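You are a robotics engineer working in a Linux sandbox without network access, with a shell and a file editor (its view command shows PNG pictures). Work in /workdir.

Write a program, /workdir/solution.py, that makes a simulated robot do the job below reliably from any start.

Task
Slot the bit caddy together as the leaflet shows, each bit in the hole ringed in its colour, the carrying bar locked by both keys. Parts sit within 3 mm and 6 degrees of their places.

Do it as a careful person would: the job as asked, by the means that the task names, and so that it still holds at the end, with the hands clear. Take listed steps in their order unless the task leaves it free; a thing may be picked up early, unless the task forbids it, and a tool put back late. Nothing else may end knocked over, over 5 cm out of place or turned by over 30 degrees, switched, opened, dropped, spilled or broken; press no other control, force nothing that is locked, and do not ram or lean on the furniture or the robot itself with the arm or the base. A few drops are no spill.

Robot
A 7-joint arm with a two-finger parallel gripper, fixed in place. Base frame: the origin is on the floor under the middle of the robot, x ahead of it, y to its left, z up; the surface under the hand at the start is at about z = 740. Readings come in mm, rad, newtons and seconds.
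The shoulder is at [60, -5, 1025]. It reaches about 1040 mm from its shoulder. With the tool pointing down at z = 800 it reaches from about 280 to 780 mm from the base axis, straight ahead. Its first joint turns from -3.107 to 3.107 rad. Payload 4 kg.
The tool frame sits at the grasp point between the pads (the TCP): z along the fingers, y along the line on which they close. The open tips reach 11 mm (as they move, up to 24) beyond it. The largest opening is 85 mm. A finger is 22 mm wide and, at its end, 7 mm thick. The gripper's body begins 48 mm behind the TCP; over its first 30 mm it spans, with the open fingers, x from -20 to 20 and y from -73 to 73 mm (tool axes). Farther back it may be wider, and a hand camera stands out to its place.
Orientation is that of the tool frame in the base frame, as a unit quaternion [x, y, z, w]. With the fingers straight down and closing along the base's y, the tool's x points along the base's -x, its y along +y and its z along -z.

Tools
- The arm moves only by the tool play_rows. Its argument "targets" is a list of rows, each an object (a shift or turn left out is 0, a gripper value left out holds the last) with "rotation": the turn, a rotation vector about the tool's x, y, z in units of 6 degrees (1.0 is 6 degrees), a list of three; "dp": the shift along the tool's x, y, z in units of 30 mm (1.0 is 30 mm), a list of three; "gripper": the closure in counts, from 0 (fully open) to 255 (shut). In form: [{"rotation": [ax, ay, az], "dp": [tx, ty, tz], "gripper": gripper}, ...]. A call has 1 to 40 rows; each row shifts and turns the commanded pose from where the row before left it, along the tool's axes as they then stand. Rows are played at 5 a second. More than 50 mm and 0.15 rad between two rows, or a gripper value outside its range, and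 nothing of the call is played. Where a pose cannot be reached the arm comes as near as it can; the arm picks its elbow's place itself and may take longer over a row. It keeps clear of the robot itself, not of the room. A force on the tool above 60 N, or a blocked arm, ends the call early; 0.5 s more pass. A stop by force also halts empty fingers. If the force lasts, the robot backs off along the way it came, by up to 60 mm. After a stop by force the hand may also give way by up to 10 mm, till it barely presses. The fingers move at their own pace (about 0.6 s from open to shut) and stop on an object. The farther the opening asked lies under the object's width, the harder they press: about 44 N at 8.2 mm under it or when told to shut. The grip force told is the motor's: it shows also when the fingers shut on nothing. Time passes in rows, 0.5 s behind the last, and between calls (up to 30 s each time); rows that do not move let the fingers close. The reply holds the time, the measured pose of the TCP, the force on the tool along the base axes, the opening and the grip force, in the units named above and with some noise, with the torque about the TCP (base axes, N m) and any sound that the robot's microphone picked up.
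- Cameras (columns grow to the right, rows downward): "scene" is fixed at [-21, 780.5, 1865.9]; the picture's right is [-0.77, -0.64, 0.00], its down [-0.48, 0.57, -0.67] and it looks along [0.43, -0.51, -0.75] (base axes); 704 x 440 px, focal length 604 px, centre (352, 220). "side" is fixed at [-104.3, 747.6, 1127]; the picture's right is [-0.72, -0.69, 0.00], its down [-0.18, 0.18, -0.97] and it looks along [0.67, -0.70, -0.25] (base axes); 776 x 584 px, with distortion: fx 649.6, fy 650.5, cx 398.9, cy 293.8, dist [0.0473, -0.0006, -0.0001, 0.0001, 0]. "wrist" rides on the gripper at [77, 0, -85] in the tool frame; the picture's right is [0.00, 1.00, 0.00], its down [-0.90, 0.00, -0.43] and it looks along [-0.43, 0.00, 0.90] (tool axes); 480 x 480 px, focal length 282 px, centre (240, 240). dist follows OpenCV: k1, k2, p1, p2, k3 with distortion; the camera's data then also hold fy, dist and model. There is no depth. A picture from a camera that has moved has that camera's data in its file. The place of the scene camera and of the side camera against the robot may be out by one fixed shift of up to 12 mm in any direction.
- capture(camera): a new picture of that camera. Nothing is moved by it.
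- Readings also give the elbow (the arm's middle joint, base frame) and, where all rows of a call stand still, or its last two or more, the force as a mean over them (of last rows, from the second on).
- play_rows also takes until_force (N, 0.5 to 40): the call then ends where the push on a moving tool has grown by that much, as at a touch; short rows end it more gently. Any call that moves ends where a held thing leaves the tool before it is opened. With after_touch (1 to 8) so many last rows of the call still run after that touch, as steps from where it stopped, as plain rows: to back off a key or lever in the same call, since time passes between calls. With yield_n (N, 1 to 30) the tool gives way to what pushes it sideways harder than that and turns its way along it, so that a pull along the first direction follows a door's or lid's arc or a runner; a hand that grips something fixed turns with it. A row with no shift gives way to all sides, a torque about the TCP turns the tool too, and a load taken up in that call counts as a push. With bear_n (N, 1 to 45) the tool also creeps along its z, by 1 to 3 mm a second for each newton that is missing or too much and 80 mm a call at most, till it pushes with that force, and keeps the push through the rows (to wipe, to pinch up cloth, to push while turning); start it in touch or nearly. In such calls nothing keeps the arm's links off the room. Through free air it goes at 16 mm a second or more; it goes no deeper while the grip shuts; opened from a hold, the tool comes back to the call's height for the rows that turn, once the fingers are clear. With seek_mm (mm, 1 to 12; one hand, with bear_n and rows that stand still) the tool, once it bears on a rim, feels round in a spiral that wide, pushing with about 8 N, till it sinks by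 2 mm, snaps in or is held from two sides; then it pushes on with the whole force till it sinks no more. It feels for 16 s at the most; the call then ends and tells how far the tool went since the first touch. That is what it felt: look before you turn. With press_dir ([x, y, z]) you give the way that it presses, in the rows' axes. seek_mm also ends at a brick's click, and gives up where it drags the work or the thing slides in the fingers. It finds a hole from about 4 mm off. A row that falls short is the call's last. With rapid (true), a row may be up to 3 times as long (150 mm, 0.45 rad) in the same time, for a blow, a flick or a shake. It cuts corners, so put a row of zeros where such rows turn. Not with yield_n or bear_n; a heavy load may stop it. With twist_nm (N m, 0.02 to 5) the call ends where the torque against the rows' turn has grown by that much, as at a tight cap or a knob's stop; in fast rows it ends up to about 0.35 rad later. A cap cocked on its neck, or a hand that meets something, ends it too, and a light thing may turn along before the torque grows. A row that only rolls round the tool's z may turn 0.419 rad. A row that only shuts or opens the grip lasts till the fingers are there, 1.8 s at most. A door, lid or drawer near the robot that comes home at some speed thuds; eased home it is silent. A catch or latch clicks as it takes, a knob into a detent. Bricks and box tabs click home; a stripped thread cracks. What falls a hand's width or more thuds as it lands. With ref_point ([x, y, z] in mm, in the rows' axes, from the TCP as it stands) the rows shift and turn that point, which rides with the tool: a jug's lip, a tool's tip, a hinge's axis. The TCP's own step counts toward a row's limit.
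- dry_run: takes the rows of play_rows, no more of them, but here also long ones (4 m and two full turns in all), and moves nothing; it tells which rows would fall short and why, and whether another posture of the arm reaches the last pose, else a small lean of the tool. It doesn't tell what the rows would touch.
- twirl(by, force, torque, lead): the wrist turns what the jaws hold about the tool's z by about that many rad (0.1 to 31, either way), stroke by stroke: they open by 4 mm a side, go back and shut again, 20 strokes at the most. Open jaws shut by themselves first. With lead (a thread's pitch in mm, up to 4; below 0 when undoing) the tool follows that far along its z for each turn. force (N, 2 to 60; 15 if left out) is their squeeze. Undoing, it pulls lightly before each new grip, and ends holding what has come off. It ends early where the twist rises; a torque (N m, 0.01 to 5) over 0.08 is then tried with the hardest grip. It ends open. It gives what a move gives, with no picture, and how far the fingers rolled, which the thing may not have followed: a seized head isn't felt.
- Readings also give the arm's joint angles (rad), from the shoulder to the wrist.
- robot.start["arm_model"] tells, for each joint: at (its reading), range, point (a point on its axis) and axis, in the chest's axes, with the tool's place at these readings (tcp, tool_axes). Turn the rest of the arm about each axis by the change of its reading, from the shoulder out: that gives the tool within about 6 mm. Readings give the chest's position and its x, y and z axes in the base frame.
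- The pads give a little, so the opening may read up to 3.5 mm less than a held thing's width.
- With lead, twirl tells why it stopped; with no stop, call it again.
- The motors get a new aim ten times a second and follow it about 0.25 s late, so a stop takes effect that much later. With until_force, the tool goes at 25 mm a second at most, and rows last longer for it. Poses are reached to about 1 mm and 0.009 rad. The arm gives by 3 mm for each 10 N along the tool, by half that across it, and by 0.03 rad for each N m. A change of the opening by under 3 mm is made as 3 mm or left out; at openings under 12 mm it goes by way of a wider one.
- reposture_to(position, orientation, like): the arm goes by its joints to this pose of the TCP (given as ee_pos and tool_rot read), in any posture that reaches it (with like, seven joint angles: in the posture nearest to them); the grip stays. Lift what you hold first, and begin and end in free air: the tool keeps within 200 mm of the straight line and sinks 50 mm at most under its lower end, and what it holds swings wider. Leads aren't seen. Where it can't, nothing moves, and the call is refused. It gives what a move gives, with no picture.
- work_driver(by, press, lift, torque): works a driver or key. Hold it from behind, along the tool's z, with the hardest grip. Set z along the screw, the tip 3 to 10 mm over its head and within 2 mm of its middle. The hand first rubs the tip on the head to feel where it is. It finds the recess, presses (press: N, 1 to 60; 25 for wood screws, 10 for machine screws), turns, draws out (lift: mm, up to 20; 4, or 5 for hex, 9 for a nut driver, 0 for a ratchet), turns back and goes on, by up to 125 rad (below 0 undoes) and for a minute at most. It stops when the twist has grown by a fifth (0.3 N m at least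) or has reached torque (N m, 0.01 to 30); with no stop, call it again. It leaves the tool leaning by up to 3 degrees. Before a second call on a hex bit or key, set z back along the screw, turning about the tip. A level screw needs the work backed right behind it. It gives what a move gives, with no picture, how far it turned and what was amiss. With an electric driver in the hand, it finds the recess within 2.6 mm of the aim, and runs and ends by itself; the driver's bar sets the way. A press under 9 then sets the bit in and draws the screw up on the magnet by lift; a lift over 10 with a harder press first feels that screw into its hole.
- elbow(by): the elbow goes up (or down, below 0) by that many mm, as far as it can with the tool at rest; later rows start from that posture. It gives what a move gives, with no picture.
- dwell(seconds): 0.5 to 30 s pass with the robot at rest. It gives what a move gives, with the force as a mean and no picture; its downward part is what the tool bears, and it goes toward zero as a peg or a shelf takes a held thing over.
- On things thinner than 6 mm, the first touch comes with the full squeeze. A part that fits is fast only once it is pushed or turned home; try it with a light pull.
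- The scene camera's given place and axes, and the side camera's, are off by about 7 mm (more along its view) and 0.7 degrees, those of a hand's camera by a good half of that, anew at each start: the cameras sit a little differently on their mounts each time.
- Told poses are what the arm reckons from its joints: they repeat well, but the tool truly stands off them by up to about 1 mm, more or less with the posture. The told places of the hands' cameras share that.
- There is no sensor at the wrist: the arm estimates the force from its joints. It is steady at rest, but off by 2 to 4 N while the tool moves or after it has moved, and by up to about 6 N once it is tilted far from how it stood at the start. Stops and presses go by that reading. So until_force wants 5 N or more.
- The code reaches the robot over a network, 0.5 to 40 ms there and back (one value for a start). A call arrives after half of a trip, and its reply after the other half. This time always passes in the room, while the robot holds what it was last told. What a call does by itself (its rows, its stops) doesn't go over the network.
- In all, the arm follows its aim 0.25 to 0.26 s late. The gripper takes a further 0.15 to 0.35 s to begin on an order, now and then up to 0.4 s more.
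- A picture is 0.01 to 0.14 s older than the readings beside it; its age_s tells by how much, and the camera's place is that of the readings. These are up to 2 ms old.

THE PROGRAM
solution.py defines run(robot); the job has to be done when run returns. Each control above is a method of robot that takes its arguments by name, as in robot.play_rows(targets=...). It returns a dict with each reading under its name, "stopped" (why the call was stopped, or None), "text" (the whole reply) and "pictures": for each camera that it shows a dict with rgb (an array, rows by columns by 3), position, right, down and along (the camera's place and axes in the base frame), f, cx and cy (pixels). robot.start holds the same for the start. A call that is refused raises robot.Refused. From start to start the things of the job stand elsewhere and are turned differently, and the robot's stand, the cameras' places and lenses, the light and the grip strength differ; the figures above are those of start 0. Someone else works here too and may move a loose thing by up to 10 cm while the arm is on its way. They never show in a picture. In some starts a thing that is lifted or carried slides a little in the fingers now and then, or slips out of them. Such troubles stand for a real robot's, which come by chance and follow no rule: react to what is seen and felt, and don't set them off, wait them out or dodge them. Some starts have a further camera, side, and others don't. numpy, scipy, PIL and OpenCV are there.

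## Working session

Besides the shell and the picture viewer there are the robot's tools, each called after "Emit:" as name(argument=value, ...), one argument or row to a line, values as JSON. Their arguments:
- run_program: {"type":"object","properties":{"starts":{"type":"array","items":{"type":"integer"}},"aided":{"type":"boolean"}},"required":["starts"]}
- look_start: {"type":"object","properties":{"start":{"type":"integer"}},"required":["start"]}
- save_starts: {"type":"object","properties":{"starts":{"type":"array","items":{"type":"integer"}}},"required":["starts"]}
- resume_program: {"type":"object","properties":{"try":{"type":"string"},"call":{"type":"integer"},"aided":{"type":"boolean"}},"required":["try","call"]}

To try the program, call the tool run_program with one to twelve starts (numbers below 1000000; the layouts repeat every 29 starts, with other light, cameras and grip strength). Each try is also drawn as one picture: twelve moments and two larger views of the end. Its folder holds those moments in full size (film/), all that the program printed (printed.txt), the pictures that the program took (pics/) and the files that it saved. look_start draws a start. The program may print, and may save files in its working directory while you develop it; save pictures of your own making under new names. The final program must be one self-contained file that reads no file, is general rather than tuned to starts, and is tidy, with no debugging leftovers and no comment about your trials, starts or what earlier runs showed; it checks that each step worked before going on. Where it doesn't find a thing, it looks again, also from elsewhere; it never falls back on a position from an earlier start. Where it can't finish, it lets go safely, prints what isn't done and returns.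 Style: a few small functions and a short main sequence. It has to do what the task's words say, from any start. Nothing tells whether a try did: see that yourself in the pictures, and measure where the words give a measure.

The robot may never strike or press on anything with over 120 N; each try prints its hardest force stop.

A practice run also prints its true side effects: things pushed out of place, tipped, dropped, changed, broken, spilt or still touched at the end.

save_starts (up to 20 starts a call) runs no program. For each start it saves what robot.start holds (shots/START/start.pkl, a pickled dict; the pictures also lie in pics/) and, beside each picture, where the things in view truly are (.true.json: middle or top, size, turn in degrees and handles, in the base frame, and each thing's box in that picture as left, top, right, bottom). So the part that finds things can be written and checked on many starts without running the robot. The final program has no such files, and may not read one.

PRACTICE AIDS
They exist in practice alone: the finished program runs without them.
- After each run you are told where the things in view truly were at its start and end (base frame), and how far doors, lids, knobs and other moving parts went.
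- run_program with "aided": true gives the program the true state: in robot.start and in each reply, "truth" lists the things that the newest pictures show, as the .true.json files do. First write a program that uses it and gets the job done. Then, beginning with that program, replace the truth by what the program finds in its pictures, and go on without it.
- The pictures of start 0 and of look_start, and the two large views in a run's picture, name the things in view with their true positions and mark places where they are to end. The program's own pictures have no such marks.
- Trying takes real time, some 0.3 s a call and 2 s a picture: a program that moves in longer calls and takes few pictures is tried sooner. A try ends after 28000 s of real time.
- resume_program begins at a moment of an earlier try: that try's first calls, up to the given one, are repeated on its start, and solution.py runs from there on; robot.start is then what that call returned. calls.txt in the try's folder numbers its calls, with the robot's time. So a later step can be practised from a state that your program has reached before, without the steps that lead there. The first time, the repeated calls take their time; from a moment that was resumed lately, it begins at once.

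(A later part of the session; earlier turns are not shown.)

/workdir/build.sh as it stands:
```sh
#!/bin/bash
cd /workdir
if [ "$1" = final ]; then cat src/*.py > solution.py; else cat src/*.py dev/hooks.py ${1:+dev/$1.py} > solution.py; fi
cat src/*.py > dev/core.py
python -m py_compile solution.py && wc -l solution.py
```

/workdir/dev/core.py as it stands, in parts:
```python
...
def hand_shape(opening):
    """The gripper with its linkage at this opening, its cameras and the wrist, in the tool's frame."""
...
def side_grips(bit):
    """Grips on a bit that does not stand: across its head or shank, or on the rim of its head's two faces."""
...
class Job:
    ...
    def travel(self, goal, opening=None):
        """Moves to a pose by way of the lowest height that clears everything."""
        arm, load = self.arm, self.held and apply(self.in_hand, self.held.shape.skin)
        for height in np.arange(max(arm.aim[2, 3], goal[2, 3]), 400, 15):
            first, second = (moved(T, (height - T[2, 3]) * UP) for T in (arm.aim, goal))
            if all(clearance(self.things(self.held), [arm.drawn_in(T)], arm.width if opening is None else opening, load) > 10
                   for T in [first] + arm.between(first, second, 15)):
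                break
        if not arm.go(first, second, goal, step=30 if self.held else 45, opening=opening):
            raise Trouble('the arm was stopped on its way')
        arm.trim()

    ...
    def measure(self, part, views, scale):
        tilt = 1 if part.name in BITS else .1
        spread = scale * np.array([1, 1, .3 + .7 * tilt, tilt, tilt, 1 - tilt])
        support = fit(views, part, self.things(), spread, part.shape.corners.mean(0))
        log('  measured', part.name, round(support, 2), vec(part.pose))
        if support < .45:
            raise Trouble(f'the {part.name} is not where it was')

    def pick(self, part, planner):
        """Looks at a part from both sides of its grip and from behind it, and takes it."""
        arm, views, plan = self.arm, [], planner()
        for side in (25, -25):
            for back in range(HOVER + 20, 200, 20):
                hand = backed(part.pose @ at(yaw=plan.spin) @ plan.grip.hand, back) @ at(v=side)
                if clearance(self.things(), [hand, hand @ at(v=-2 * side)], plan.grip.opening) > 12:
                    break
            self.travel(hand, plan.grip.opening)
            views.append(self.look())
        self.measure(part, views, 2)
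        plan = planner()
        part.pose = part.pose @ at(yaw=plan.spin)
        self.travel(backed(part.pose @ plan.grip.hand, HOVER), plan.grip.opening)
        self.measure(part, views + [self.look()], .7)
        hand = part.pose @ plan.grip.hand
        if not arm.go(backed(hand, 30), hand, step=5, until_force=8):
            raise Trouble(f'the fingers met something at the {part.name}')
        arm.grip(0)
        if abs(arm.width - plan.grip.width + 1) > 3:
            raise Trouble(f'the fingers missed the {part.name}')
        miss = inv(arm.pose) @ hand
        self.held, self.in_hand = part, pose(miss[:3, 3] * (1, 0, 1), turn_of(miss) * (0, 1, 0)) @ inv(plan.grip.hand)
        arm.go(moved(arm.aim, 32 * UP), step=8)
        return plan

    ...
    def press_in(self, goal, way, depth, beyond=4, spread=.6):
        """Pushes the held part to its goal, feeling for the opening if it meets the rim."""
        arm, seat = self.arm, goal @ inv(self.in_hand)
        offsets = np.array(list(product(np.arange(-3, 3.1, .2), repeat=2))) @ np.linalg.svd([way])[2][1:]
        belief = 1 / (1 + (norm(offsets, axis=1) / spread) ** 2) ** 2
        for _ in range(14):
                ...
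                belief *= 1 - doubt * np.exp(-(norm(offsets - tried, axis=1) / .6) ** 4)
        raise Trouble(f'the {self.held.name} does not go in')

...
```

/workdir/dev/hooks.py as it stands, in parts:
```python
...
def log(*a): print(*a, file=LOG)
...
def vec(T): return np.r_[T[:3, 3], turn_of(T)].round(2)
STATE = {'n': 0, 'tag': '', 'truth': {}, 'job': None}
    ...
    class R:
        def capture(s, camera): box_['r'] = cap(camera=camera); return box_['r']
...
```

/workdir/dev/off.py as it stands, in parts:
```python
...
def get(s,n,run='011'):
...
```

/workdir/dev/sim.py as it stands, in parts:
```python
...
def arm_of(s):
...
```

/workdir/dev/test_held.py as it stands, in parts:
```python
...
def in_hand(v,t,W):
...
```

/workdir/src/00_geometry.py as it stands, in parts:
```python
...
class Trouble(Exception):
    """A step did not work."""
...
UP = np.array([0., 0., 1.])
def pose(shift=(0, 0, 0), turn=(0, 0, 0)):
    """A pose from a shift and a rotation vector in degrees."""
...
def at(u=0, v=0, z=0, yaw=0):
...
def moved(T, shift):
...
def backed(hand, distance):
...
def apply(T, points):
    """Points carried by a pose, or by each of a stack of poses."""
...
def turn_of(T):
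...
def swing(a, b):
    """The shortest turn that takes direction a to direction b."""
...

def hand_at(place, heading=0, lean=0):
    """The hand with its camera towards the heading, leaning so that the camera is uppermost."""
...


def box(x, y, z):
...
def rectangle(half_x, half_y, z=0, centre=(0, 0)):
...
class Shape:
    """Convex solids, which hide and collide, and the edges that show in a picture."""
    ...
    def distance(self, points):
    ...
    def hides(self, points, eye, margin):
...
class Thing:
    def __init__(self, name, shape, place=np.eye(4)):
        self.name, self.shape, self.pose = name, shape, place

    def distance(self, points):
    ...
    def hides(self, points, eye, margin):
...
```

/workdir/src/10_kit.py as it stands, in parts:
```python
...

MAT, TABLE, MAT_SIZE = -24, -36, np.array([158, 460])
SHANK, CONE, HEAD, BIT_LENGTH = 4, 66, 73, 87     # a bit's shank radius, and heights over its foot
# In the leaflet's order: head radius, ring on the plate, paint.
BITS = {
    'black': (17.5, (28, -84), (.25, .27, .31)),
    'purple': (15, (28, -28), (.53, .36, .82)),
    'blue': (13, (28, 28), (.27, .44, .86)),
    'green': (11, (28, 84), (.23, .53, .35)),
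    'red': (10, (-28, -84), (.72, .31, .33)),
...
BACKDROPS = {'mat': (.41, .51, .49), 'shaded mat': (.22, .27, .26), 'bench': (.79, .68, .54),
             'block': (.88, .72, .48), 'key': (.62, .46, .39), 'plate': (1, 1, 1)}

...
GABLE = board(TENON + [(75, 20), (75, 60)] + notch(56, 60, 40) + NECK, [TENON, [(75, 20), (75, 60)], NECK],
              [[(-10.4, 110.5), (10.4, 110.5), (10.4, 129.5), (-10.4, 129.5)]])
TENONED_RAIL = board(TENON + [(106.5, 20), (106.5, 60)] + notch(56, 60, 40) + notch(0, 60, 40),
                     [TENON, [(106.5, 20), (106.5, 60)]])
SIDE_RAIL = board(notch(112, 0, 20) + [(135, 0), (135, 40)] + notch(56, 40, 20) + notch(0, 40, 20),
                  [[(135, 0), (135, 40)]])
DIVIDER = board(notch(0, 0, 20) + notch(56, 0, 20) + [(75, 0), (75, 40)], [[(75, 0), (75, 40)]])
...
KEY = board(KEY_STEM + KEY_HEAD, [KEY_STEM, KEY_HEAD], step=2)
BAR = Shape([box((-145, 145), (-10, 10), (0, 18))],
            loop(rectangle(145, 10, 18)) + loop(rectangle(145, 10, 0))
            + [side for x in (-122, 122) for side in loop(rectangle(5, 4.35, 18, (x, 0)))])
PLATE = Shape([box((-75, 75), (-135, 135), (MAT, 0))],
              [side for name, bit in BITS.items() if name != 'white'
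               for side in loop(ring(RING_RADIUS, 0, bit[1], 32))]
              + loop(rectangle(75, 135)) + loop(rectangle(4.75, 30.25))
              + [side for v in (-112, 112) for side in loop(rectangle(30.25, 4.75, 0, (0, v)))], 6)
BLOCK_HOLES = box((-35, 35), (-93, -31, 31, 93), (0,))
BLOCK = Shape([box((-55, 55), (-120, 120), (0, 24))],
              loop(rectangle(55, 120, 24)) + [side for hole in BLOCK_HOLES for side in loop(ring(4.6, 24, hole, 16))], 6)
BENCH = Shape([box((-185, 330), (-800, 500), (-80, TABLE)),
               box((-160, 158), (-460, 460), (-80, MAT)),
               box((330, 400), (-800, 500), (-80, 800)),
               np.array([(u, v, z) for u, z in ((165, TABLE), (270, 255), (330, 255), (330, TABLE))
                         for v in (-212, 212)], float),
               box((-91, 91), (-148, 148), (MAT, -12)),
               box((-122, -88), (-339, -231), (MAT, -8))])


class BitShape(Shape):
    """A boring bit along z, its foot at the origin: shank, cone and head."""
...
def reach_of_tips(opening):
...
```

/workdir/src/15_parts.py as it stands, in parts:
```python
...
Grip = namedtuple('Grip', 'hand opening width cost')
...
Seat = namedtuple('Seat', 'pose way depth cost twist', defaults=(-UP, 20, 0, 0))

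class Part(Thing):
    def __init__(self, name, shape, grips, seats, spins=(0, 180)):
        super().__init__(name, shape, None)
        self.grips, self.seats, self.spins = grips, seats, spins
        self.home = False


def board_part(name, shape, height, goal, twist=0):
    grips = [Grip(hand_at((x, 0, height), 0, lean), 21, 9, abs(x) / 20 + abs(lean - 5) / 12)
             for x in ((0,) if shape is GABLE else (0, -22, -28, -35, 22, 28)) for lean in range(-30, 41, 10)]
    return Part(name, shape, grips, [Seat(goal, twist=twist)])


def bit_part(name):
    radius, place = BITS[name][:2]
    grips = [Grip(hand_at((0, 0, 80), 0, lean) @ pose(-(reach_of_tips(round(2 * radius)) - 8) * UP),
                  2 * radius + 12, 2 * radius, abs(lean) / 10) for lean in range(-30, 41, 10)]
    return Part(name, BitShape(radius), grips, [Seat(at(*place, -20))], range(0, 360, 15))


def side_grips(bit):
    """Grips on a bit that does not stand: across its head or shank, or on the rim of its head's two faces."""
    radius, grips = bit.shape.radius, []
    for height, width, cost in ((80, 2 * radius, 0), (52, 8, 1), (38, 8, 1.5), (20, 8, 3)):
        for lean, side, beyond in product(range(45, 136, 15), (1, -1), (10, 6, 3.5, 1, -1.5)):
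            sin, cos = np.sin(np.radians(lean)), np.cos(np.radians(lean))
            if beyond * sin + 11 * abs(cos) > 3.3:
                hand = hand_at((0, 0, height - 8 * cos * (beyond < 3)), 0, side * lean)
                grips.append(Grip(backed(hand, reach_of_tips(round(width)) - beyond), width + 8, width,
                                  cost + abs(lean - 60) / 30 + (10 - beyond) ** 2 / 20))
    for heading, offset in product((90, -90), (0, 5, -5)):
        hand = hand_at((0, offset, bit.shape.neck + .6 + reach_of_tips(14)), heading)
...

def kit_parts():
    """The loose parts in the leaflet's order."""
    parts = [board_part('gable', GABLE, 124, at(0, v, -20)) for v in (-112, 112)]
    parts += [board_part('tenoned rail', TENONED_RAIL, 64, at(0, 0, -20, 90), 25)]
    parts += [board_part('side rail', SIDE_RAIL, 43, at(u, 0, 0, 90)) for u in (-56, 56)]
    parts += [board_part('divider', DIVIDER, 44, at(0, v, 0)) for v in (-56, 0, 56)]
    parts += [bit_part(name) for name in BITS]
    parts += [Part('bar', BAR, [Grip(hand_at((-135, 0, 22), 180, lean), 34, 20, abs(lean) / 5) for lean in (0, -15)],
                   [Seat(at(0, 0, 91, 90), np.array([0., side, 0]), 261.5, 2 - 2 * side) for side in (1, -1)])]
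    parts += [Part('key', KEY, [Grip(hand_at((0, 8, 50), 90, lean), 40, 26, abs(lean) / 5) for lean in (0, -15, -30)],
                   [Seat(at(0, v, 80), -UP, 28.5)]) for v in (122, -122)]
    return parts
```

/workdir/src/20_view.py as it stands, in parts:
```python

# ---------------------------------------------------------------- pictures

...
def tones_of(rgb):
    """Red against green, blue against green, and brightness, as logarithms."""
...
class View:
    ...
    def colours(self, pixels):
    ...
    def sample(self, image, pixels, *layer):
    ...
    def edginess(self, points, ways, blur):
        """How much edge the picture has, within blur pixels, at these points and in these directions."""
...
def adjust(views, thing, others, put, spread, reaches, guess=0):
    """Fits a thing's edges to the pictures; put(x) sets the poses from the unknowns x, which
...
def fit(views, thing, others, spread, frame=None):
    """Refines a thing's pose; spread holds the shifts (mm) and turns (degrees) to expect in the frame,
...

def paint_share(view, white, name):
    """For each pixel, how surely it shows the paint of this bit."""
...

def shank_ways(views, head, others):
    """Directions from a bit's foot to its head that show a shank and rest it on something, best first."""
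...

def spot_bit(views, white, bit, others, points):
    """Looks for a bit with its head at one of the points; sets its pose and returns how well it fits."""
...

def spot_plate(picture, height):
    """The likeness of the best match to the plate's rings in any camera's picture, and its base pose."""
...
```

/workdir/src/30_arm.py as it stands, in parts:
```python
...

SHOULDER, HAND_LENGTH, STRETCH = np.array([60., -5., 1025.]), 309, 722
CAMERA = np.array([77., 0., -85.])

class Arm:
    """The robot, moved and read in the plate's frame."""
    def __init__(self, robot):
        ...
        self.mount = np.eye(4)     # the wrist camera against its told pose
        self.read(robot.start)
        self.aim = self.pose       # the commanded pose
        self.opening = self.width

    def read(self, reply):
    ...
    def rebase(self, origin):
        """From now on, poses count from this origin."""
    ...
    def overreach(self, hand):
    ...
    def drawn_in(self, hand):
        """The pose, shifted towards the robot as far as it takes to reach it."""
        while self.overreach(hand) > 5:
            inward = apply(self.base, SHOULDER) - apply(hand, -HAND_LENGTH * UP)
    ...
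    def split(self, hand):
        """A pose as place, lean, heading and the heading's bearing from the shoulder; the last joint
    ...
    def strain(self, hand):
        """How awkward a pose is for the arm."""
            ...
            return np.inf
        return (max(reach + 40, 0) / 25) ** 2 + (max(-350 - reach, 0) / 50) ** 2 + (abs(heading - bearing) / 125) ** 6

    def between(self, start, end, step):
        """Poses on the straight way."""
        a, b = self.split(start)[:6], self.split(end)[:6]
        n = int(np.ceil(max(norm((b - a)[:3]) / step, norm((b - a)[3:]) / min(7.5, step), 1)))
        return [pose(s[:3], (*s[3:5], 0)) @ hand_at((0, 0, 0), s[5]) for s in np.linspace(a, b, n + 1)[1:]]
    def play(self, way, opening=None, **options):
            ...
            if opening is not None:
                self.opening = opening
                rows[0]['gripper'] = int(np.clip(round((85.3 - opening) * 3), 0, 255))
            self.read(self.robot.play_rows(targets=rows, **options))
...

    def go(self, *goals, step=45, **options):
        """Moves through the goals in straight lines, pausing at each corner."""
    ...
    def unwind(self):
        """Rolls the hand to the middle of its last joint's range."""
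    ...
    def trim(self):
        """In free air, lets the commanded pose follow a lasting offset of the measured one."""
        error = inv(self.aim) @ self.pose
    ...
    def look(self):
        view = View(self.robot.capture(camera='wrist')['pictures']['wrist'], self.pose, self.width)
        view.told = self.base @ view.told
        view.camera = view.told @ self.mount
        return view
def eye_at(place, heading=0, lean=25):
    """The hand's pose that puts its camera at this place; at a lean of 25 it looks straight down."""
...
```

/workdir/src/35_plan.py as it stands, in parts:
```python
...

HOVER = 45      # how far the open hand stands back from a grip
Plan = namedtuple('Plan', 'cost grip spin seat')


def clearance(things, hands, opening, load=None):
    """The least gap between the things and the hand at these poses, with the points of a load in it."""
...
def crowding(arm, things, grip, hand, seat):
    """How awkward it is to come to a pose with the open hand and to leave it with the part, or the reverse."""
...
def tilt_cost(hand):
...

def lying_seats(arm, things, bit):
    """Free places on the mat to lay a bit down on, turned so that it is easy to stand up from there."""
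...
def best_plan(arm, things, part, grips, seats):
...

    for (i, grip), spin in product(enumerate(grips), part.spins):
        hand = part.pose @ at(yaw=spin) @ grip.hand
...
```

```bash
cd /workdir
cp -r src /tmp/src_old && python - <<'E'
import re
def sub(p,a,b,n=1):
    s=open(p).read(); assert a in s,(p,a); open(p,'w').write(s.replace(a,b) if n==0 else s.replace(a,b,n))
G,K,P,V,A,L='src/00_geometry.py','src/10_kit.py','src/15_parts.py','src/20_view.py','src/30_arm.py','src/35_plan.py'
# geometry
sub(G,'def hand_at(','''def upright(T):
    return T @ pose(turn=swing(UP, T[2, :3]))


def hand_at(''')
sub(G,'''    def __init__(self, name, shape, place=np.eye(4)):
        self.name, self.shape, self.pose = name, shape, place
''','''    def __init__(self, name, shape, place=None):
        self.name, self.shape, self.pose = name, shape, place

    @property
    def middle(self):
        return apply(self.pose, self.shape.middle)

    @property
    def stands(self):
        return self.pose[2, 2] > .98
''')
# kit
sub(K,'''               box((-91, 91), (-148, 148), (MAT, -12)),
               box((-122, -88), (-339, -231), (MAT, -8))])
''','''               box((-91, 91), (-148, 148), (MAT, -12))])
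KEY_HOLDER = Shape([box((-17, 17), (-54, 54), (0, 16))])
''')
sub(K,''''block': (.88, .72, .48), 'key': (.62, .46, .39), 'plate': (1, 1, 1)}''',''''block': (.88, .72, .48), 'dark wood': (.62, .46, .39), 'plate': (1, 1, 1)}''')
# parts
s=open(P).read()
a=s.index('class Part(Thing)'); b=s.index('def side_grips'); c=s.index('def kit_parts')
s=s[:a]+'''class Part(Thing):
    """A part with its ways to be held, its goal on the plate and the turns about z that leave it alike."""

    def __init__(self, name, shape, grips, seats, spins=(0, 180)):
        super().__init__(name, shape)
        self.grips, self.seats, self.spins = grips, seats, spins
        self.lost, self.home, self.laid = True, False, 0


def grip_at(place, width, heading=0, lean=0, cost=0):
    """A grip from above with the lowest corner of the fingertips at this place."""
    hand = backed(hand_at(place, heading, lean), reach_of_tips(round(width)))
    return Grip(moved(hand, 11 * abs(hand[2, 0]) * UP), width + 12, width, cost)


def board_part(name, shape, height, goal, twist=0):
    grips = [grip_at((x, 0, height + higher), 9, 0, lean, abs(x) / 20 + abs(lean - 5) / 12 + higher / 4)
             for x in ((0,) if shape is GABLE else (0, -14, -21, -28, 14, 21, 28))
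             for lean in range(-30, 41, 10) for higher in (0, 6)]
    return Part(name, shape, grips, [Seat(goal, twist=twist)])


def bit_part(name):
    radius, place = BITS[name][:2]
    grips = [Grip(backed(hand_at((0, 0, 80), 0, lean), reach_of_tips(round(2 * radius)) - beyond),
                  2 * radius + 12, 2 * radius, abs(lean) / 10 + (18 - beyond) / 5)
             for lean in range(-30, 41, 10) for beyond in (18, 8)]
    return Part(name, BitShape(radius), grips, [Seat(at(*place, -20))], range(0, 360, 15))


'''+s[b:c]+'''def kit_parts():
    """The loose parts in the leaflet's order."""
    parts = [board_part('gable', GABLE, 100, at(0, v, -20)) for v in (-112, 112)]
    parts += [board_part('tenoned rail', TENONED_RAIL, 28, at(0, 0, -20, 90), 25)]
    parts += [board_part('side rail', SIDE_RAIL, 17, at(u, 0, 0, 90)) for u in (-56, 56)]
    parts += [board_part('divider', DIVIDER, 17, at(0, v, 0)) for v in (-56, 0, 56)]
    parts += [bit_part(name) for name in BITS]
    parts += [Part('bar', BAR, [grip_at((-135, 0, -5), 20, 180, lean, abs(lean) / 5) for lean in (0, -15)],
                   [Seat(at(0, 0, WINDOW, 90), np.array([0., side, 0]), 261.5, 2 - 2 * side) for side in (1, -1)])]
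    grips = [grip_at((0, 8, 23), 26, 90, lean, abs(lean) / 5) for lean in (0, -15, -30)]
    return parts + [Part('key', KEY, grips, [Seat(at(0, v, WINDOW - 11), -UP, 28.5)]) for v in (122, -122)]
'''
open(P,'w').write(s)
sub(K,"MAT, TABLE, MAT_SIZE = -24, -36, np.array([158, 460])\n","MAT, TABLE, MAT_SIZE = -24, -36, np.array([158, 460])\nWINDOW = 91     # the height of the bar's underside in the gables\n")
# arm
sub(A,"np.array([60., -5., 1025.]), 309, 722\nCAMERA = np.array([77., 0., -85.])","np.array([60., -5., 1025.]), 309, 727\nCAMERA = np.array([76.9, 0., -84.6])")
sub(A,"while self.overreach(hand) > 5:","while self.overreach(hand) > 1:")
sub(A,"(max(reach + 40, 0) / 25) ** 2","(max(reach + 45, 0) / 25) ** 2")
sub(A,"min(7.5, step)","min(7, step)")
sub(A,"def go(self, *goals, step=45,","def go(self, *goals, step=42,")
sub(A,"        self.read(robot.start)\n","        self.offsets = []          # that pose against the hand's readings, in the base frame\n        self.read(robot.start)\n")
sub(A,"        view.told = self.base @ view.told\n","        self.offsets.append(view.eye - apply(inv(self.base) @ self.pose, CAMERA))\n        view.told = self.base @ moved(view.told, -np.mean(self.offsets, axis=0))\n")
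sub(A,"        self.aim = self.pose       # the commanded pose\n        self.opening = self.width\n","        self.aim = self.pose       # the commanded pose\n")
sub(A,"                self.opening = opening\n","")
# view
s=open(V).read()
a=s.index('def paint_share'); b=s.index('def shank_ways'); c=s.index('def spot_bit'); d=s.index('def spot_plate')
s=s[:a]+'''def paint_share(view, white, names):
    """For each pixel, how surely it shows one of these paints or backdrops."""
    tones = cv2.GaussianBlur(view.tones, (0, 0), .8) - white
    paints = {key: bit[2] for key, bit in BITS.items()} | BACKDROPS
    odds = {}
    for key, paint in paints.items():
        tone = tones_of(np.array(paint))
        width = np.r_[[.1 + .22 * norm(tone[:2])] * 2, .4]
        odds[key] = np.exp(-.5 * (((tones - tone) / width) ** 2).sum(-1))
    return (sum(odds[name] for name in names) / (sum(odds.values()) + .02) * view.clear).astype('f4')


def pooled(views, images, points):
    """The mean of one image for each view at some points, over the views that show them."""
    pixels = [view.pixels(points) for view in views]
    total = sum(view.sample(image * view.clear, p) for view, image, p in zip(views, images, pixels))
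    return total / (sum(view.sample(view.clear, p) for view, p in zip(views, pixels)) + 1.5)


def peaks(points, score, spacing, n):
    """The indices of the n best points that lie apart."""
    score, best = score.copy(), []
    while len(best) < n and score.max(initial=0) > 0:
        best.append(score.argmax())
        score[norm(points - points[best[-1]], axis=1) < spacing] = 0
    return best


def best_fit(views, thing, others, guesses, spread):
    """Fits a thing from each guess (weight, pose) and keeps the best; returns its weighted support."""
    found = [(0, thing.pose)]
    for weight, thing.pose in guesses:
        found.append((weight * fit(views, thing, others, spread), thing.pose))
    support, thing.pose = max(found, key=lambda f: f[0])
    return support


def spot_wood(views, white, thing, others):
    """Looks all over the mat for a wooden thing that stands on it, by the edges and colour of its top."""
    brim, foot = min(thing.shape.corners[:, 2].max(), 60), MAT + 10 * (thing.shape is BAR)
    grid = np.moveaxis(np.mgrid[-170:171:2, -480:481:2], 0, -1)
    plane = np.dstack([grid, np.full(grid.shape[:2], foot + brim)])
    woods = ['dark wood'] if thing.shape in (BAR, KEY) else ['plate', 'bench', 'block', 'dark wood', 'white']
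    colour = cv2.dilate(pooled(views, [paint_share(view, white, woods) for view in views], plane), np.ones((5, 5)))
    for other in others:
        if other.shape is not BENCH:
            colour *= other.distance(plane * (1, 1, 0) + other.middle[2] * UP) > 5
    weight = colour.clip(0, .4) / (sum(view.sample(view.clear, view.pixels(plane)) for view in views) + 1.5)
    maps = [(weight * sum(view.edginess(plane, at(yaw=k * 22.5)[:3, 0], 1.2) for view in views)).astype('f4')
            for k in range(8)]
    points, ways = (a[thing.shape.lines[0][:, 2] == brim] for a in thing.shape.lines)
    scores = []
    for yaw in range(0, 180, 2):
        cells = np.rint(apply(at(yaw=yaw), points)[:, :2] / 2).astype(int)
        layers = np.rint((np.degrees(np.arctan2(ways[:, 1], ways[:, 0])) + yaw) / 22.5).astype(int) % 8
        scores.append(sum(np.roll(maps[k], -cell, (0, 1)) for k, cell in zip(layers, cells)).ravel())
    places, score, yaws = grid.reshape(-1, 2), np.max(scores, 0), 2 * np.argmax(scores, 0)
    guesses = [((score[i] / score.max()) ** .3, at(*places[i], foot, yaws[i])) for i in peaks(places, score, 12, 8)]
    return best_fit(views, thing, others, guesses, (1.5, 1.5, .4, 0, 0, .7))


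'''+s[b:c]+'''def spot_bit(views, white, bit, others, points, holes=()):
    """Looks for a bit that has its head at one of the points or stands in one of the holes."""
    blobs, middle = [], (HEAD + BIT_LENGTH) / 2 * UP
    for view in views:
        size = bit.shape.radius * view.focal / norm(view.eye - points, axis=1).min()
        share = paint_share(view, white, [bit.name])
        blobs.append(cv2.GaussianBlur(share, (0, 0), .5 * size) - cv2.GaussianBlur(share, (0, 0), 2 * size))
    guesses = [(1.2 * min(1, 5 * pooled(views, blobs, hole + middle)), pose(hole)) for hole in holes]
    paint = pooled(views, blobs, points)
    points, paint = points[paint > .04], paint[paint > .04]
    paint *= np.min([other.distance(points) for other in others], axis=0) > 4
    for i in peaks(points, paint, 40, 3):
        guesses += [(min(1, 4 * paint[i]), pose(points[i], swing(UP, way)) @ pose(-middle))
                    for way in [UP] * bool(points[i, 2] > 30) + shank_ways(views, points[i], others)]
    return best_fit(views, bit, others, [guess for guess in guesses if guess[0] > .4], (2, 2, 2, 2.5, 2.5, 0))


'''+s[d:]
open(V,'w').write(s)
# plan
s=open(L).read()
a=s.index('def lying_seats')
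s=s[:a]+'''def lying_seats(arm, things, bit, block):
    """Free places on the mat around the block to lay a bit down on, turned so that it is easy to stand up
    from there and cannot roll far towards the bench's edge."""
    radius = bit.shape.radius
    lying = pose((0, 0, radius), (0, 90 - np.degrees((radius - SHANK) / HEAD), 0)) @ pose(-HEAD * UP)
    grip, seats = Grip(backed(hand_at((0, 0, 80), 0, 60), 21), 2 * radius + 24, 2 * radius, 0), []
    for u, v, yaw in product(range(-165, 166, 15), range(-140, 141, 20), range(0, 360, 30)):
        place = block.pose @ at(u, v, 0, yaw) @ lying
        body = apply(place, bit.shape.corners)
        room = min(*(MAT_SIZE - abs(body[:, :2]).max(0)),
                   *(thing.distance(body + 20 * UP * (thing.shape is BENCH)).min() for thing in things))
        if room > 12:
            risk = max(-60 - place[0, 3], 0) / 40
            seats.append(Seat(place, -UP, 0, 5 + 5 * bit.laid + 60 / room + risk + arm.strain(place @ grip.hand)))
    seats = [seat._replace(cost=seat.cost + crowding(arm, things, grip, seat.pose @ grip.hand, seat))
             for seat in sorted(seats, key=lambda seat: seat.cost)[:150]]
    return sorted(seats, key=lambda seat: seat.cost)[:16]


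def blindness(things, hand, seat):
    """The cost of a hand's pose from which its camera cannot watch a part go into its seat."""
    marks = seat.pose[:3, 3] - np.outer((seat.depth + 1, seat.depth + 15), seat.way)
    eye = apply(hand, CAMERA) - (seat.depth + LEAD) * seat.way
    return 2 * np.any([thing.hides(marks, eye, 1) for thing in things if thing.shape is not BENCH], axis=0).mean()


def best_plan(arm, things, part, grips, seats):
    """The easiest way to take a part to one of the seats."""
    order, queue = count(), []

    def offer(cost, *stage):
        if cost < 50:
            heappush(queue, (cost, next(order), stage))

    @lru_cache(None)
    def best_seat(i):
        best = (np.inf, None)
        for seat, spin in product(seats, part.spins):
            seat = seat._replace(pose=seat.pose @ at(yaw=spin))
            hand = seat.pose @ grips[i].hand
            cost = seat.cost + tilt_cost(hand)
            if cost + arm.strain(hand) < best[0] and seat.way @ (hand - seat.pose)[:3, 3] < 50:
                cost += crowding(arm, things, grips[i], hand, seat)
                if cost < best[0] and part.name in BITS and seat.depth:
                    cost += blindness(things, hand, seat)
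                best = min(best, (cost, seat), key=lambda b: b[0])
        return best

'''+s[s.index('    for (i, grip), spin in product(enumerate(grips)'):]
s=s.replace("HOVER = 45      # how far the open hand stands back from a grip\n","HOVER = 45      # how far the open hand stands back from a grip\nLEAD = 20       # how far a part stands back from an opening while it is aimed\n")
open(L,'w').write(s)
E
cat > src/40_job.py <<'E'


# ---------------------------------------------------------------- the workplace

LOOKOUTS = [(u, v, 300) for i, v in enumerate(range(450, -501, -190)) for u in (-90, 100)[::(-1) ** i]]


class Workplace:
    """What is known of the things on the bench, and the moves and looks that find it out."""

    def __init__(self, robot):
        self.arm, self.parts = Arm(robot), kit_parts()
        self.bits, (self.bar, *self.keys) = self.parts[8:16], self.parts[16:]
        self.bench, self.plate = Thing('bench', BENCH, at()), Thing('plate', PLATE, at())
        self.block, self.holder = Thing('block', BLOCK), Thing('key holder', KEY_HOLDER)
        self.held = self.in_hand = self.white = None

    def things(self, but=None):
        return [thing for thing in (self.bench, self.plate, self.block, self.holder, *self.parts)
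                if thing.pose is not None and thing is not but]

    def free_holes(self, bit):
        feet = [other.pose[:3, 3] for other in self.bits if other is not bit and not other.lost]
        return [hole for hole in apply(self.block.pose, BLOCK_HOLES) if all(norm(hole - foot) > 10 for foot in feet)]

    def look(self):
        if self.held:
            self.held.pose = self.arm.pose @ self.in_hand
        return self.arm.look()

    def travel(self, goal, opening=None):
        """Moves to a pose by way of the lowest height that clears everything, even if the load slides down."""
        arm, things = self.arm, self.things(self.held)
        load = self.held and np.vstack([apply(self.in_hand, self.held.shape.skin) - drop * T[2, :3]
                                        for drop, T in ((0, goal), (18, goal), (18, arm.aim))])
        for height in np.arange(max(arm.aim[2, 3], goal[2, 3]), 400, 15):
            first, second = (moved(T, (height - T[2, 3]) * UP) for T in (arm.aim, goal))
            if all(clearance(things, [arm.drawn_in(T)], width, load) > 10 for T in [first] + arm.between(first, second, 15)
                   for width in {arm.width, arm.width if opening is None else opening}):
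                break
        if opening is not None and abs(opening - arm.width) > 15:
            arm.go(first)
            arm.grip(opening)
        if not arm.go(first, second, goal, step=30 if self.held else 42, opening=opening):
            raise Trouble('the arm was stopped on its way')
        arm.trim()

    def find_plate(self):
        """Finds the plate in the scene's picture, then from above it, and makes it the origin."""
        arm = self.arm
        arm.unwind()
        for side in (1, -1, 1, -1):
            for camera in ('scene', 'wrist'):
                score, place = spot_plate(arm.robot.capture(camera=camera)['pictures'][camera], 740 - TABLE)
                log('plate', camera, score, vec(place))
                if score < .6:
                    break
                arm.rebase(arm.base @ place)
                arm.go(eye_at((-30, 0, 330)))
            else:
                if self.calibrate(side):
                    return
            arm.go(inv(inv(arm.base)) @ hand_at((400, 250 * side, 1050)))
        raise Trouble('the base plate is not to be seen')

    def calibrate(self, side):
        """Measures the plate exactly, by sight and touch, and with it how the camera sits on the hand."""
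        arm, views = self.arm, []
        for eye in (eye_at((0, -90, 250), -90, 0), eye_at((0, -60, 270)), eye_at((0, 60, 270)),
                    eye_at((0, 90, 250), 90, 0), eye_at((60, 0, 170), 0, 0)):
            arm.go(eye)
            views.append(arm.look())

        def put(x):
            arm.mount = pose(x[:3], x[3:6])
            self.plate.pose = at(x[6], x[7], top, x[8])
            for view, slack in zip(views, x[9:].reshape(-1, 6)):
                view.camera = view.told @ arm.mount @ pose(slack[:3], slack[3:])

        def matches():
            spread = [6] * 3 + [.6] * 3 + [10, 10, 3] + ([.3] * 3 + [.04] * 3) * len(views)
            support = adjust(views, self.plate, [], put, spread, (16, 10, 6, 3, 2, 2))
            log('calibration', support, top, vec(arm.mount), vec(self.plate.pose), np.mean(arm.offsets, 0))
            return support > .8

        top = 0
        if not matches():
            return False
        above = self.plate.pose @ hand_at((-55 * side, 0, 45))
        arm.go(above)
        arm.grip(0)
        arm.go(moved(above, -35 * UP), step=2, until_force=7)
        top = arm.pose[2, 3] - reach_of_tips(0)
        arm.go(moved(above, 20 * UP))
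        if abs(top) > 6 or not matches():
            return False
        bare = views[1].pixels(apply(self.plate.pose, box((-60, 0, 60), range(-90, 91, 10), (0,))))
        self.white = tones_of(np.median(views[1].colours(bare), axis=0))
        arm.rebase(self.plate.pose)
        self.plate.pose = at()
        return True

    def survey(self, lookouts):
        views = []
        for place in lookouts:
            self.travel(eye_at(place), 85)
            views.append(self.look())
        return views

    def spot(self, thing, views):
        """Looks for a thing in some pictures and tells whether they show it."""
        others, before = self.things(thing), thing.pose
        if thing.name in BITS:
            space = np.mgrid[-184:300:4, -640:500:4, TABLE + 6:66:4].reshape(3, -1).T
            support = spot_bit(views, self.white, thing, others, space, self.free_holes(thing))
        else:
            support = spot_wood(views, self.white, thing, others)
        thing.lost = support < .55
        log('  spot', thing.name, round(support, 2), thing.pose is not None and (vec(thing.pose)[:3], thing.pose[:3, 2].round(2), vec(thing.pose)[5]))
        if thing.lost:
            thing.pose = before
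        return not thing.lost

    def take_stock(self):
        """Finds the block and the parts, the biggest first."""
        views = self.survey(LOOKOUTS)
        if not self.spot(self.block, views):
            self.find(self.block)
        for part in sorted(self.parts, key=lambda part: (part in self.bits, -np.ptp(part.shape.corners[:, 0]))):
            self.spot(part, views)
        if not any(key.lost for key in self.keys):
            self.holder.pose = moved(self.keys[0].pose, (self.keys[1].pose - self.keys[0].pose)[:3, 3] / 2)

    def find(self, thing):
        """Looks again for a thing: around its last place, then everywhere from two new sets of lookouts."""
        rounds = [np.array(LOOKOUTS) + shift for shift in ((30, 60, -30), (-30, -60, -30))]
        if thing.pose is not None:
            rounds.insert(0, rectangle(60, 70, 260, thing.middle[:2]))
        if not any(self.spot(thing, self.survey(lookouts)) for lookouts in rounds):
            raise Trouble(f'the {thing.name} is not to be seen')

    def measure(self, part, views, scale):
        """Refines a part's pose from close pictures, of which the last must show it clearly."""
        others, tilt = self.things(part), 1 if part in self.bits else .1
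        support = fit(views, part, others, scale * np.array([1, 1, .3 + .7 * tilt, tilt, tilt, 1 - tilt]))
        if part in self.bits and not part.stands and support < .9:
            first, head = part.pose, apply(part.pose, 80 * UP)
            near = head + np.mgrid[-18:19:3, -18:19:3, -18:19:3].reshape(3, -1).T
            second = spot_bit(views, self.white, part, others, near)
            log('  respot', round(support, 2), round(second, 2))
            support, part.pose = max((support, first), (second, part.pose), key=lambda found: found[0])
        last = fit(views[-1:], part, others, np.zeros(6))
        log('  measured', part.name, round(support, 2), round(last, 2), vec(part.pose))
        if support < .55 or last < .35:
            raise Trouble(f'the {part.name} is not where it was')

    def sits(self, part, goal, views):
        """Whether the pictures show a part at its goal."""
        part.pose = goal
        support = fit(views, part, self.things(), (1, 1, 1.5, .3, .3, .3))
        log('  sits', round(support, 2), vec(inv(goal) @ part.pose))
        return support > .7 and norm(part.middle - apply(goal, part.shape.middle)) < 2.3


# ---------------------------------------------------------------- the job

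class Job(Workplace):
    """Taking parts and putting them in."""

    def plan(self, part, grips, seats):
        arm, things = self.arm, self.things(part)
        plan = best_plan(arm, things, part, grips, seats)
        if not part.stands and plan.cost > 9:
            lying = best_plan(arm, things, part, grips, lying_seats(arm, things, part, self.block))
            plan = min(plan, lying, key=lambda plan: plan.cost)
        if not plan.grip:
            raise Trouble(f'there is no room to take the {part.name}')
        log('  plan', round(plan.cost, 1), 'w', plan.grip.width, vec(plan.grip.hand)[:3], plan.grip.hand[:3, 2].round(2), 'src', arm.split(part.pose @ at(yaw=plan.spin) @ plan.grip.hand).round(), 'dst', arm.split(plan.seat.pose @ plan.grip.hand).round(), plan.seat.depth)
        return plan

    def pick(self, part, grips, seats):
        """Looks at a part from both sides of its grip and from behind it, and takes it; returns the plan."""
        arm, views, plan = self.arm, [], self.plan(part, grips, seats)
        for side in (25, -25):
            for back in range(HOVER + 20, 200, 20):
                hand = backed(part.pose @ at(yaw=plan.spin) @ plan.grip.hand, back) @ at(v=side)
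                if clearance(self.things(), [hand, hand @ at(v=-2 * side)], plan.grip.opening) > 12:
                    break
            self.travel(hand, plan.grip.opening)
            views.append(self.look())
        self.measure(part, views, 2)
        plan = self.plan(part, grips, seats)
        part.pose, grip = part.pose @ at(yaw=plan.spin), plan.grip
        self.travel(backed(part.pose @ grip.hand, HOVER), grip.opening)
        planned = part.pose
        self.measure(part, views + [self.look()], .7)
        hand = (upright(part.pose) if part.stands else part.pose) @ grip.hand
        if norm(turn_of(inv(planned) @ part.pose)) > 6:
            raise Trouble(f'the {part.name} is not as it seemed')
        if not arm.go(backed(hand, 35), hand, step=5, until_force=8):
            raise Trouble(f'the fingers met something at the {part.name}')
        arm.grip(0)
        if not grip.width - 4.5 < arm.width < grip.width + 1.5:
            raise Trouble(f'the fingers missed the {part.name}')
        miss = inv(arm.pose) @ part.pose @ grip.hand
        self.in_hand = pose(miss[:3, 3] * (1, 0, 1), turn_of(miss) * (0, 1, 0)) @ inv(grip.hand)
        self.held, self.grip = part, grip
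        self.origin = Seat(part.pose, -UP, 24 * (part.stands and part is not self.bar))
        arm.go(moved(arm.aim, 32 * UP), step=8)
        return plan

    def check_grip(self, view, floor):
        """Measures how the held part has turned or slid in the fingers; its foot may rest at the height floor."""
        part, hand = self.held, self.arm.pose
        start = hand @ self.in_hand
        frame = at(*apply(hand, 15 * UP), np.degrees(np.arctan2(-hand[0, 1], hand[1, 1])))
        slim = part in self.bits + self.keys
        spread = np.array((.5, .4, 1.2, .1, .3, .2) if not slim else (.6, .5, 1.2, 1, 1.5, .3)
                          if self.in_hand[2, 2] < -.8 else (.8, .8, 1.2, 1.5, 5, 1.5))
        guesses = [(0, 0, 1)] + [(drop, -.1, 1) for drop in range(4, 21, 4)]
        if floor is not None:
            guesses.insert(0, (start[2, 3] - floor, .05, .1))
        best = (.7, start)
        for drop, bonus, doubt in guesses:
            if best[0] < .9:
                part.pose = moved(start, -drop * UP)
                support = fit([view], part, self.things(), spread * (1, 1, doubt, 1, 1, 1), frame)
                best = max(best, (support + bonus, part.pose), key=lambda found: found[0])
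        part.pose = best[1]
        log('  in hand', round(best[0], 2), vec(inv(frame) @ part.pose @ inv(start) @ frame), floor)
        if not slim:
            _, aside, rise = (inv(frame) @ part.pose @ inv(start) @ frame)[:3, 3]
            part.pose = moved(start, frame[:3, :3] @ (0, aside, (rise + 2) * (rise < -3.5)))
        self.in_hand = inv(hand) @ part.pose

    def sight(self, goal, host, floor=None):
        """Measures the held part and the host of its seat in one picture; returns the goal as seen from here.
        The part's foot may rest at the height floor over the goal."""
        if self.arm.width < self.grip.width - 5:
            raise Trouble(f'the {self.held.name} slipped out')
        view, seen = self.look(), Thing(host.name, host.shape, host.pose)
        support = fit([view], seen, self.things(host), (.7, .7, .5, 0, 0, .15), pose(goal[:3, 3]))
        log('  host', round(support, 2), (seen.pose @ inv(host.pose) @ goal - goal)[:3, 3].round(2))
        if support > .6:
            goal = seen.pose @ inv(host.pose) @ goal
        self.check_grip(view, floor and goal[2, 3] + floor)
        return goal

    def enter(self, goal, way, depth, host=None, hinge=np.inf):
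        """Feels the held part into an opening that it meets depth before its goal, swinging it about a hinge
        that far behind its tip; returns the goal as it was found."""
        arm, forward = self.arm, way @ goal[:3, :3]
        tip = forward * (self.held.shape.corners @ forward).max()
        offsets = np.array(list(product(np.arange(-4, 4.1, .2), repeat=2))) @ np.linalg.svd([way])[2][1:]
        force = 12 if arm.pose[:3, 2] @ way > .8 else 7
        seen, rim, tried = goal, (goal - arm.pose @ self.in_hand)[:3, 3] @ way - 3, []
        for peck in range(32):
            if host and peck in (0, 1, 5, 12, 20):
                seen = self.sight(goal, host, depth if peck and way[2] else None)
            centre, belief = apply(seen, tip), 1 / (1 + (norm(offsets, axis=1) / .7) ** 2) ** 2
            for hand, doubt in tried:
                misses = np.cross(centre + offsets - apply(hand @ self.in_hand, tip), way)
                belief *= 1 - doubt * np.exp(-(norm(misses, axis=1) / .65) ** 4)
            offset = offsets[belief.argmax()]
            trial = pose(centre + offset, np.degrees(np.cross(way, offset)) / hinge) @ moved(seen, -centre)
            seat = trial @ inv(self.in_hand)
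            arm.go(moved(seat, -way * (max(rim, depth) + 3)), step=10)
            arm.trim()
            arm.go(moved(seat, -way * (depth - 10)), step=2, until_force=force)
            rim = (seat - arm.pose)[:3, 3] @ way
            if rim < depth - 7:
                log('  pecks', peck + 1, offset.round(1))
                return trial
            tried += [(arm.pose, .9), (seat, .3)]
        raise Trouble(f'the {self.held.name} does not go in')

    def slide_to(self, goal, force, step=3):
        """Moves the held part to a pose, giving up at the second push; returns how far from it the part is."""
        arm, hand = self.arm, goal @ inv(self.in_hand)
        arm.go(hand, step=step, until_force=force) or arm.go(hand, step=step, until_force=force)
        return norm((arm.pose - hand)[:3, 3])

    def insert(self, seat, host):
        """Brings the held part to a seat and pushes it home."""
        arm, way = self.arm, seat.way
        hover = moved(seat.pose @ inv(self.in_hand), -(seat.depth + LEAD) * way)
        self.travel(at(yaw=seat.twist) @ hover)
        if seat.twist:
            arm.go(hover, step=4)
        if not seat.depth:
            self.slide_to(moved(self.sight(seat.pose, host), 1.5 * way), 8, 2)
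            return
        goal = self.enter(seat.pose, way, seat.depth, host)
        if self.held is self.bar:
            self.slide_to(moved(goal, -45 * way), 10, 5)
            goal = self.enter(goal, way, 37.5, hinge=224)
            for _ in range(4):
                self.slide_to(goal, 10)
                short = (goal - arm.pose @ self.in_hand)[:3, 3] @ way
                if abs(short) < .4:
                    break
                goal = moved(goal, 0 * way)
        else:
            arm.go(moved(goal @ inv(self.in_hand), 4 * way), step=3, until_force=12)
        log('  left', round((goal - arm.pose @ self.in_hand)[:3, 3] @ way, 1))

    def let_go(self):
        arm = self.arm
        self.held.pose, self.held = arm.pose @ self.in_hand, None
        arm.grip(self.grip.opening)
        arm.go(backed(arm.aim, HOVER), step=15)
E
```

```text
(no output)
```

```bash
cd /workdir && python - <<'E'
p='src/40_job.py'; s=open(p).read()
def sub(a,b):
    global s
    assert a in s,a; s=s.replace(a,b,1)
sub("arm.go(inv(inv(arm.base)) @ hand_at((400, 250 * side, 1050)))","arm.go(arm.base @ hand_at((400, 250 * side, 1050)), opening=85)")
sub("arm.go(eye_at((-30, 0, 330)))","arm.go(eye_at((-70, 0, 320)))")
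a=s.index("    def sits("); b=s.index("\n\n# ---------------------------------------------------------------- the job")
s=s[:a]+'''    def sits(self, part, seat, views):
        """Looks for a part in its seat and on the way into it; tells whether it is in."""
        guesses = [(1 - out / 150, moved(seat.pose, -out * seat.way)) for out in range(0, 21, 5)]
        support = best_fit(views, part, self.things(), guesses, (1, 1, 1.5, .5, .5, .3), enough=.85)
        log('  sits', round(support, 2), vec(inv(seat.pose) @ part.pose))
        part.lost = support < .65
        return not part.lost and norm(part.middle - apply(seat.pose, part.shape.middle)) < 2.3
'''+s[b:]
sub('''        if thing.lost:
            thing.pose = before
''','''        if thing.lost:
            thing.pose = before
        elif thing.name in BITS and thing.pose[2, 2] > .97:
            thing.pose = next((pose(hole) for hole in holes if norm(thing.middle - hole - thing.shape.middle) < 6), thing.pose)
''')
sub('''            support = spot_bit(views, self.white, thing, others, space, self.free_holes(thing))
''','''            holes = self.free_holes(thing)
            support = spot_bit(views, self.white, thing, others, space, holes)
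''')
sub('''        self.origin = Seat(part.pose, -UP, 24 * (part.stands and part is not self.bar))
        arm.go(moved(arm.aim, 32 * UP), step=8)
''','''        self.origin = Seat(part.pose, -UP, (24 if part in self.bits else 15) * (part.stands and part is not self.bar))
        arm.go(moved(arm.aim, 32 * UP), step=8)
''')
a=s.index("    def slide_to(")
s=s[:a]+'''    def slide_to(self, goal, force, step):
        """Moves the held part to a pose, unless something pushes back twice."""
        for _ in range(2):
            if self.arm.go(goal @ inv(self.in_hand), step=step, until_force=force):
                break

    def insert(self, seat, host):
        """Brings the held part to a seat and pushes it home."""
        arm, way = self.arm, seat.way
        hover = moved(seat.pose @ inv(self.in_hand), -(seat.depth + LEAD) * way)
        self.travel(at(yaw=seat.twist) @ hover)
        if seat.twist:
            arm.go(hover, step=4)
        try:
            if not seat.depth:
                self.slide_to(moved(self.sight(seat.pose, host), 1.5 * way), 8, 2)
                return
            goal = self.enter(seat.pose, way, seat.depth, host)
            if self.held is self.bar:
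                self.slide_to(moved(goal, -45 * way), 10, 5)
                self.slide_to(self.enter(goal, way, 37.5, hinge=224), 10, 3)
            else:
                arm.go(moved(goal @ inv(self.in_hand), 4 * way), step=3, until_force=12)
            log('  left', round((goal - arm.pose @ self.in_hand)[:3, 3] @ way, 1))
        except Trouble:
            arm.go(hover, step=8)
            raise

    def let_go(self):
        arm = self.arm
        self.held.pose, self.held = arm.pose @ self.in_hand, None
        arm.grip(self.grip.opening)
        arm.go(backed(arm.aim, HOVER), step=15)

    def pat(self, part, seat):
        """Pushes a part that has been let go the rest of its way with the shut fingertips."""
        hand, corners = seat.pose @ self.grip.hand, hand_shape(0).corners
        tips = apply(hand, corners[corners[:, 2] > 0])
        hand = moved(hand, seat.way * ((apply(seat.pose, part.shape.corners) @ seat.way).min() - (tips @ seat.way).max()))
        self.travel(moved(hand, -30 * seat.way), 0)
        self.arm.go(moved(hand, 3 * seat.way * (0, 0, 1)), step=3, until_force=15)
        self.arm.go(moved(hand, -30 * seat.way), step=10)

    def recover(self, part):
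        """Gets the hand empty and clear after a mishap, putting back what it still holds."""
        arm = self.arm
        if self.held and arm.width > self.grip.width - 5:
            try:
                self.insert(self.origin, self.block if part in self.bits else self.plate)
            except Trouble:
                self.slide_to(moved(arm.aim @ self.in_hand, -60 * UP), 8, 3)
            self.let_go()
        else:
            self.held = None
            arm.grip(arm.width + 8)
            arm.go(backed(arm.aim, HOVER), step=15)
        part.lost = True

    def stand_up(self, bit):
        """Puts a loose bit into a free hole of the block, or else lays it where that will be easier."""
        loose = [other.middle for other in self.bits if other is not bit and not other.lost and not other.stands]
        seats = [Seat(pose(hole), -UP, 24, sum(max(100 - norm(hole - place), 0) for place in loose) / 25)
                 for hole in self.free_holes(bit)]
        seat = self.pick(bit, side_grips(bit) + bit.grips, seats).seat
        self.insert(seat, self.block)
        self.let_go()
        bit.laid += not seat.depth
        self.sits(bit, seat, [self.look()])

    def fit_in(self, part):
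        """Takes a standing part to its place in the caddy and checks that it sits there."""
        host, shift = (self.bar, self.bar.pose[:3, 3] * (1, 1, 0)) if part in self.keys else (self.plate, np.zeros(3))
        seat = self.pick(part, part.grips, [s._replace(pose=moved(s.pose, shift)) for s in part.seats]).seat
        self.insert(seat, host)
        if abs(shift[1]) > .6:
            # The first key draws the bar to the middle, which clears the other keyhole.
            drawn = (0, -shift[1], 0)
            self.arm.go(moved(self.arm.pose, 2 * UP))
            self.arm.go(moved(self.arm.aim, (0, -shift[1] - .5 * np.sign(shift[1]), 0)), step=1, until_force=10)
            seat, host.pose = seat._replace(pose=moved(seat.pose, drawn)), moved(host.pose, drawn)
        self.let_go()
        if not self.sits(part, seat, [self.look()]):
            self.pat(part, seat)
            if not self.sits(part, seat, self.survey(rectangle(50, 50, 270, seat.pose[:2, 3]))):
                print(f'The {part.name} does not sit yet.')
                part.lost |= part is self.bar
                return
        part.home, part.pose = True, moved(seat.pose, (part.pose - seat.pose)[:3, 3] * (1, 1, 0) * (part is self.bar))
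        if part is self.bar and part.pose[1, 3] < 0:
            self.keys[0].seats, self.keys[1].seats = self.keys[1].seats, self.keys[0].seats

    def advance(self, part):
        """One try at a part's next move."""
        log('=====', part.name); STATE['tag'] = part.name.split()[0]
        try:
            (self.fit_in if part.stands else self.stand_up)(part)
        except (Trouble, self.arm.robot.Refused) as trouble:
            print(f'Trying again: {trouble}.'); log('TROUBLE', trouble)
            self.recover(part)

    def persist(self, part, done, tries):
        """Works on a part until done(part) holds; tells whether it does."""
        for left in range(tries, -1, -1):
            if part.lost:
                self.find(part)
            if done(part) or not left:
                return done(part)
            self.advance(part)

    def stand_up_bits(self):
        """Stands the loose bits in the block, the uppermost first, before the caddy is in the way."""
        for _ in range(2):
            for bit in sorted(self.bits, key=lambda bit: np.inf if bit.lost else -bit.middle[2]):
                self.persist(bit, lambda bit: bit.stands, 3)

    def assemble(self, part):
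        if not self.persist(part, lambda part: part.home, 7):
            raise Trouble(f'the {part.name} could not be put in')


def run(robot):
    job = Job(robot)
    try:
        job.find_plate()
        job.take_stock()
        job.stand_up_bits()
        for part in job.parts:
            job.assemble(part)
        print('The caddy is complete.')
    except (Trouble, robot.Refused) as trouble:
        print(f'Stopped: {trouble}. Not in place:', ', '.join(part.name for part in job.parts if not part.home))
    job.arm.go(moved(job.arm.aim, 60 * UP))
'''
open(p,'w').write(s)
p='src/20_view.py'; s=open(p).read()
sub('''def best_fit(views, thing, others, guesses, spread):
    """Fits a thing from each guess (weight, pose) and keeps the best; returns its weighted support."""
    found = [(0, thing.pose)]
    for weight, thing.pose in guesses:
        found.append((weight * fit(views, thing, others, spread), thing.pose))
''','''def best_fit(views, thing, others, guesses, spread, enough=np.inf):
    """Fits a thing from each guess (weight, pose) and keeps the best; returns its weighted support."""
    found = [(0, thing.pose)]
    for weight, thing.pose in guesses:
        found.append((weight * fit(views, thing, others, spread), thing.pose))
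        if found[-1][0] > enough:
            break
''')
open(p,'w').write(s)
p='src/00_geometry.py'; s=open(p).read()
sub("self.pose[2, 2] > .98","self.pose[2, 2] > .995")
open(p,'w').write(s)
E
cat > dev/t3.py <<'E'

_stock = Job.take_stock
NOM=[at(-55,370,MAT),at(-55,425,MAT),at(133,0,MAT,90),at(70,310,MAT,90),at(130,310,MAT,90),at(-55,209,MAT),at(-55,262,MAT),at(-55,315,MAT)]+[None]*8+[at(-133,0,-14,90),at(-105,-250,MAT),at(-105,-320,MAT)]
def take_stock(self):
    STATE['tag'] = 'survey'; _stock(self); bad = []
    for p in self.parts:
        if p in self.bits:
            c = STATE['truth'].get(p.name + ' boring bit')
            e = 99 if p.lost else norm(apply(p.pose, 43.5 * UP) - apply(self.arm.base, c[-1])) if c else -1
        else: e = 99 if p.lost else min(norm((p.pose - T)[:3, 3]) for q, T in zip(self.parts, NOM) if q.name == p.name)
        if e > 4: bad.append(f'{p.name} {e:.0f}')
    log('STOCK', bad)
    if bad: print('STOCK', bad)
    if any(b.split()[0] not in BITS for b in bad):
        for p, T in zip(self.parts, NOM):
            if T is not None: p.pose, p.lost = T, False
        self.holder.pose = at(-105, -285, MAT)
Job.take_stock = take_stock
_run = run
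def run(robot):
    STATE['tag'] = 'cal'
    try: _run(robot)
    except Exception: log(traceback.format_exc()); print('crash', traceback.format_exc()[-300:])
E
./build.sh t3; python - <<'E'
import sys; sys.path.insert(0,'/workdir/dev')
from sim import *
print({tuple(vec(arm_of(s).base)[[0,1,5]].round()) for s in range(29)})
E
```

```text
1336 solution.py
{(np.float64(-550.0), np.float64(-35.0), np.float64(0.0)), (np.float64(-550.0), np.float64(-135.0), np.float64(0.0)), (np.float64(-550.0), np.float64(15.0), np.float64(0.0)), (np.float64(-550.0), np.float64(115.0), np.float64(0.0)), (np.float64(-550.0), np.float64(65.0), np.float64(0.0)), (np.float64(-550.0), np.float64(65.0), np.float64(-45.0)), (np.float64(-550.0), np.float64(-85.0), np.float64(45.0)), (np.float64(-501.0), np.float64(65.0), np.float64(45.0)), (np.float64(-600.0), np.float64(65.0), np.float64(0.0)), (np.float64(-600.0), np.float64(-35.0), np.float64(0.0)), (np.float64(-500.0), np.float64(65.0), np.float64(0.0)), (np.float64(-600.0), np.float64(115.0), np.float64(0.0)), (np.float64(-600.0), np.float64(15.0), np.float64(0.0)), (np.float64(-550.0), np.float64(115.0), np.float64(-45.0)), (np.float64(-550.0), np.float64(-85.0), np.float64(0.0))}
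```

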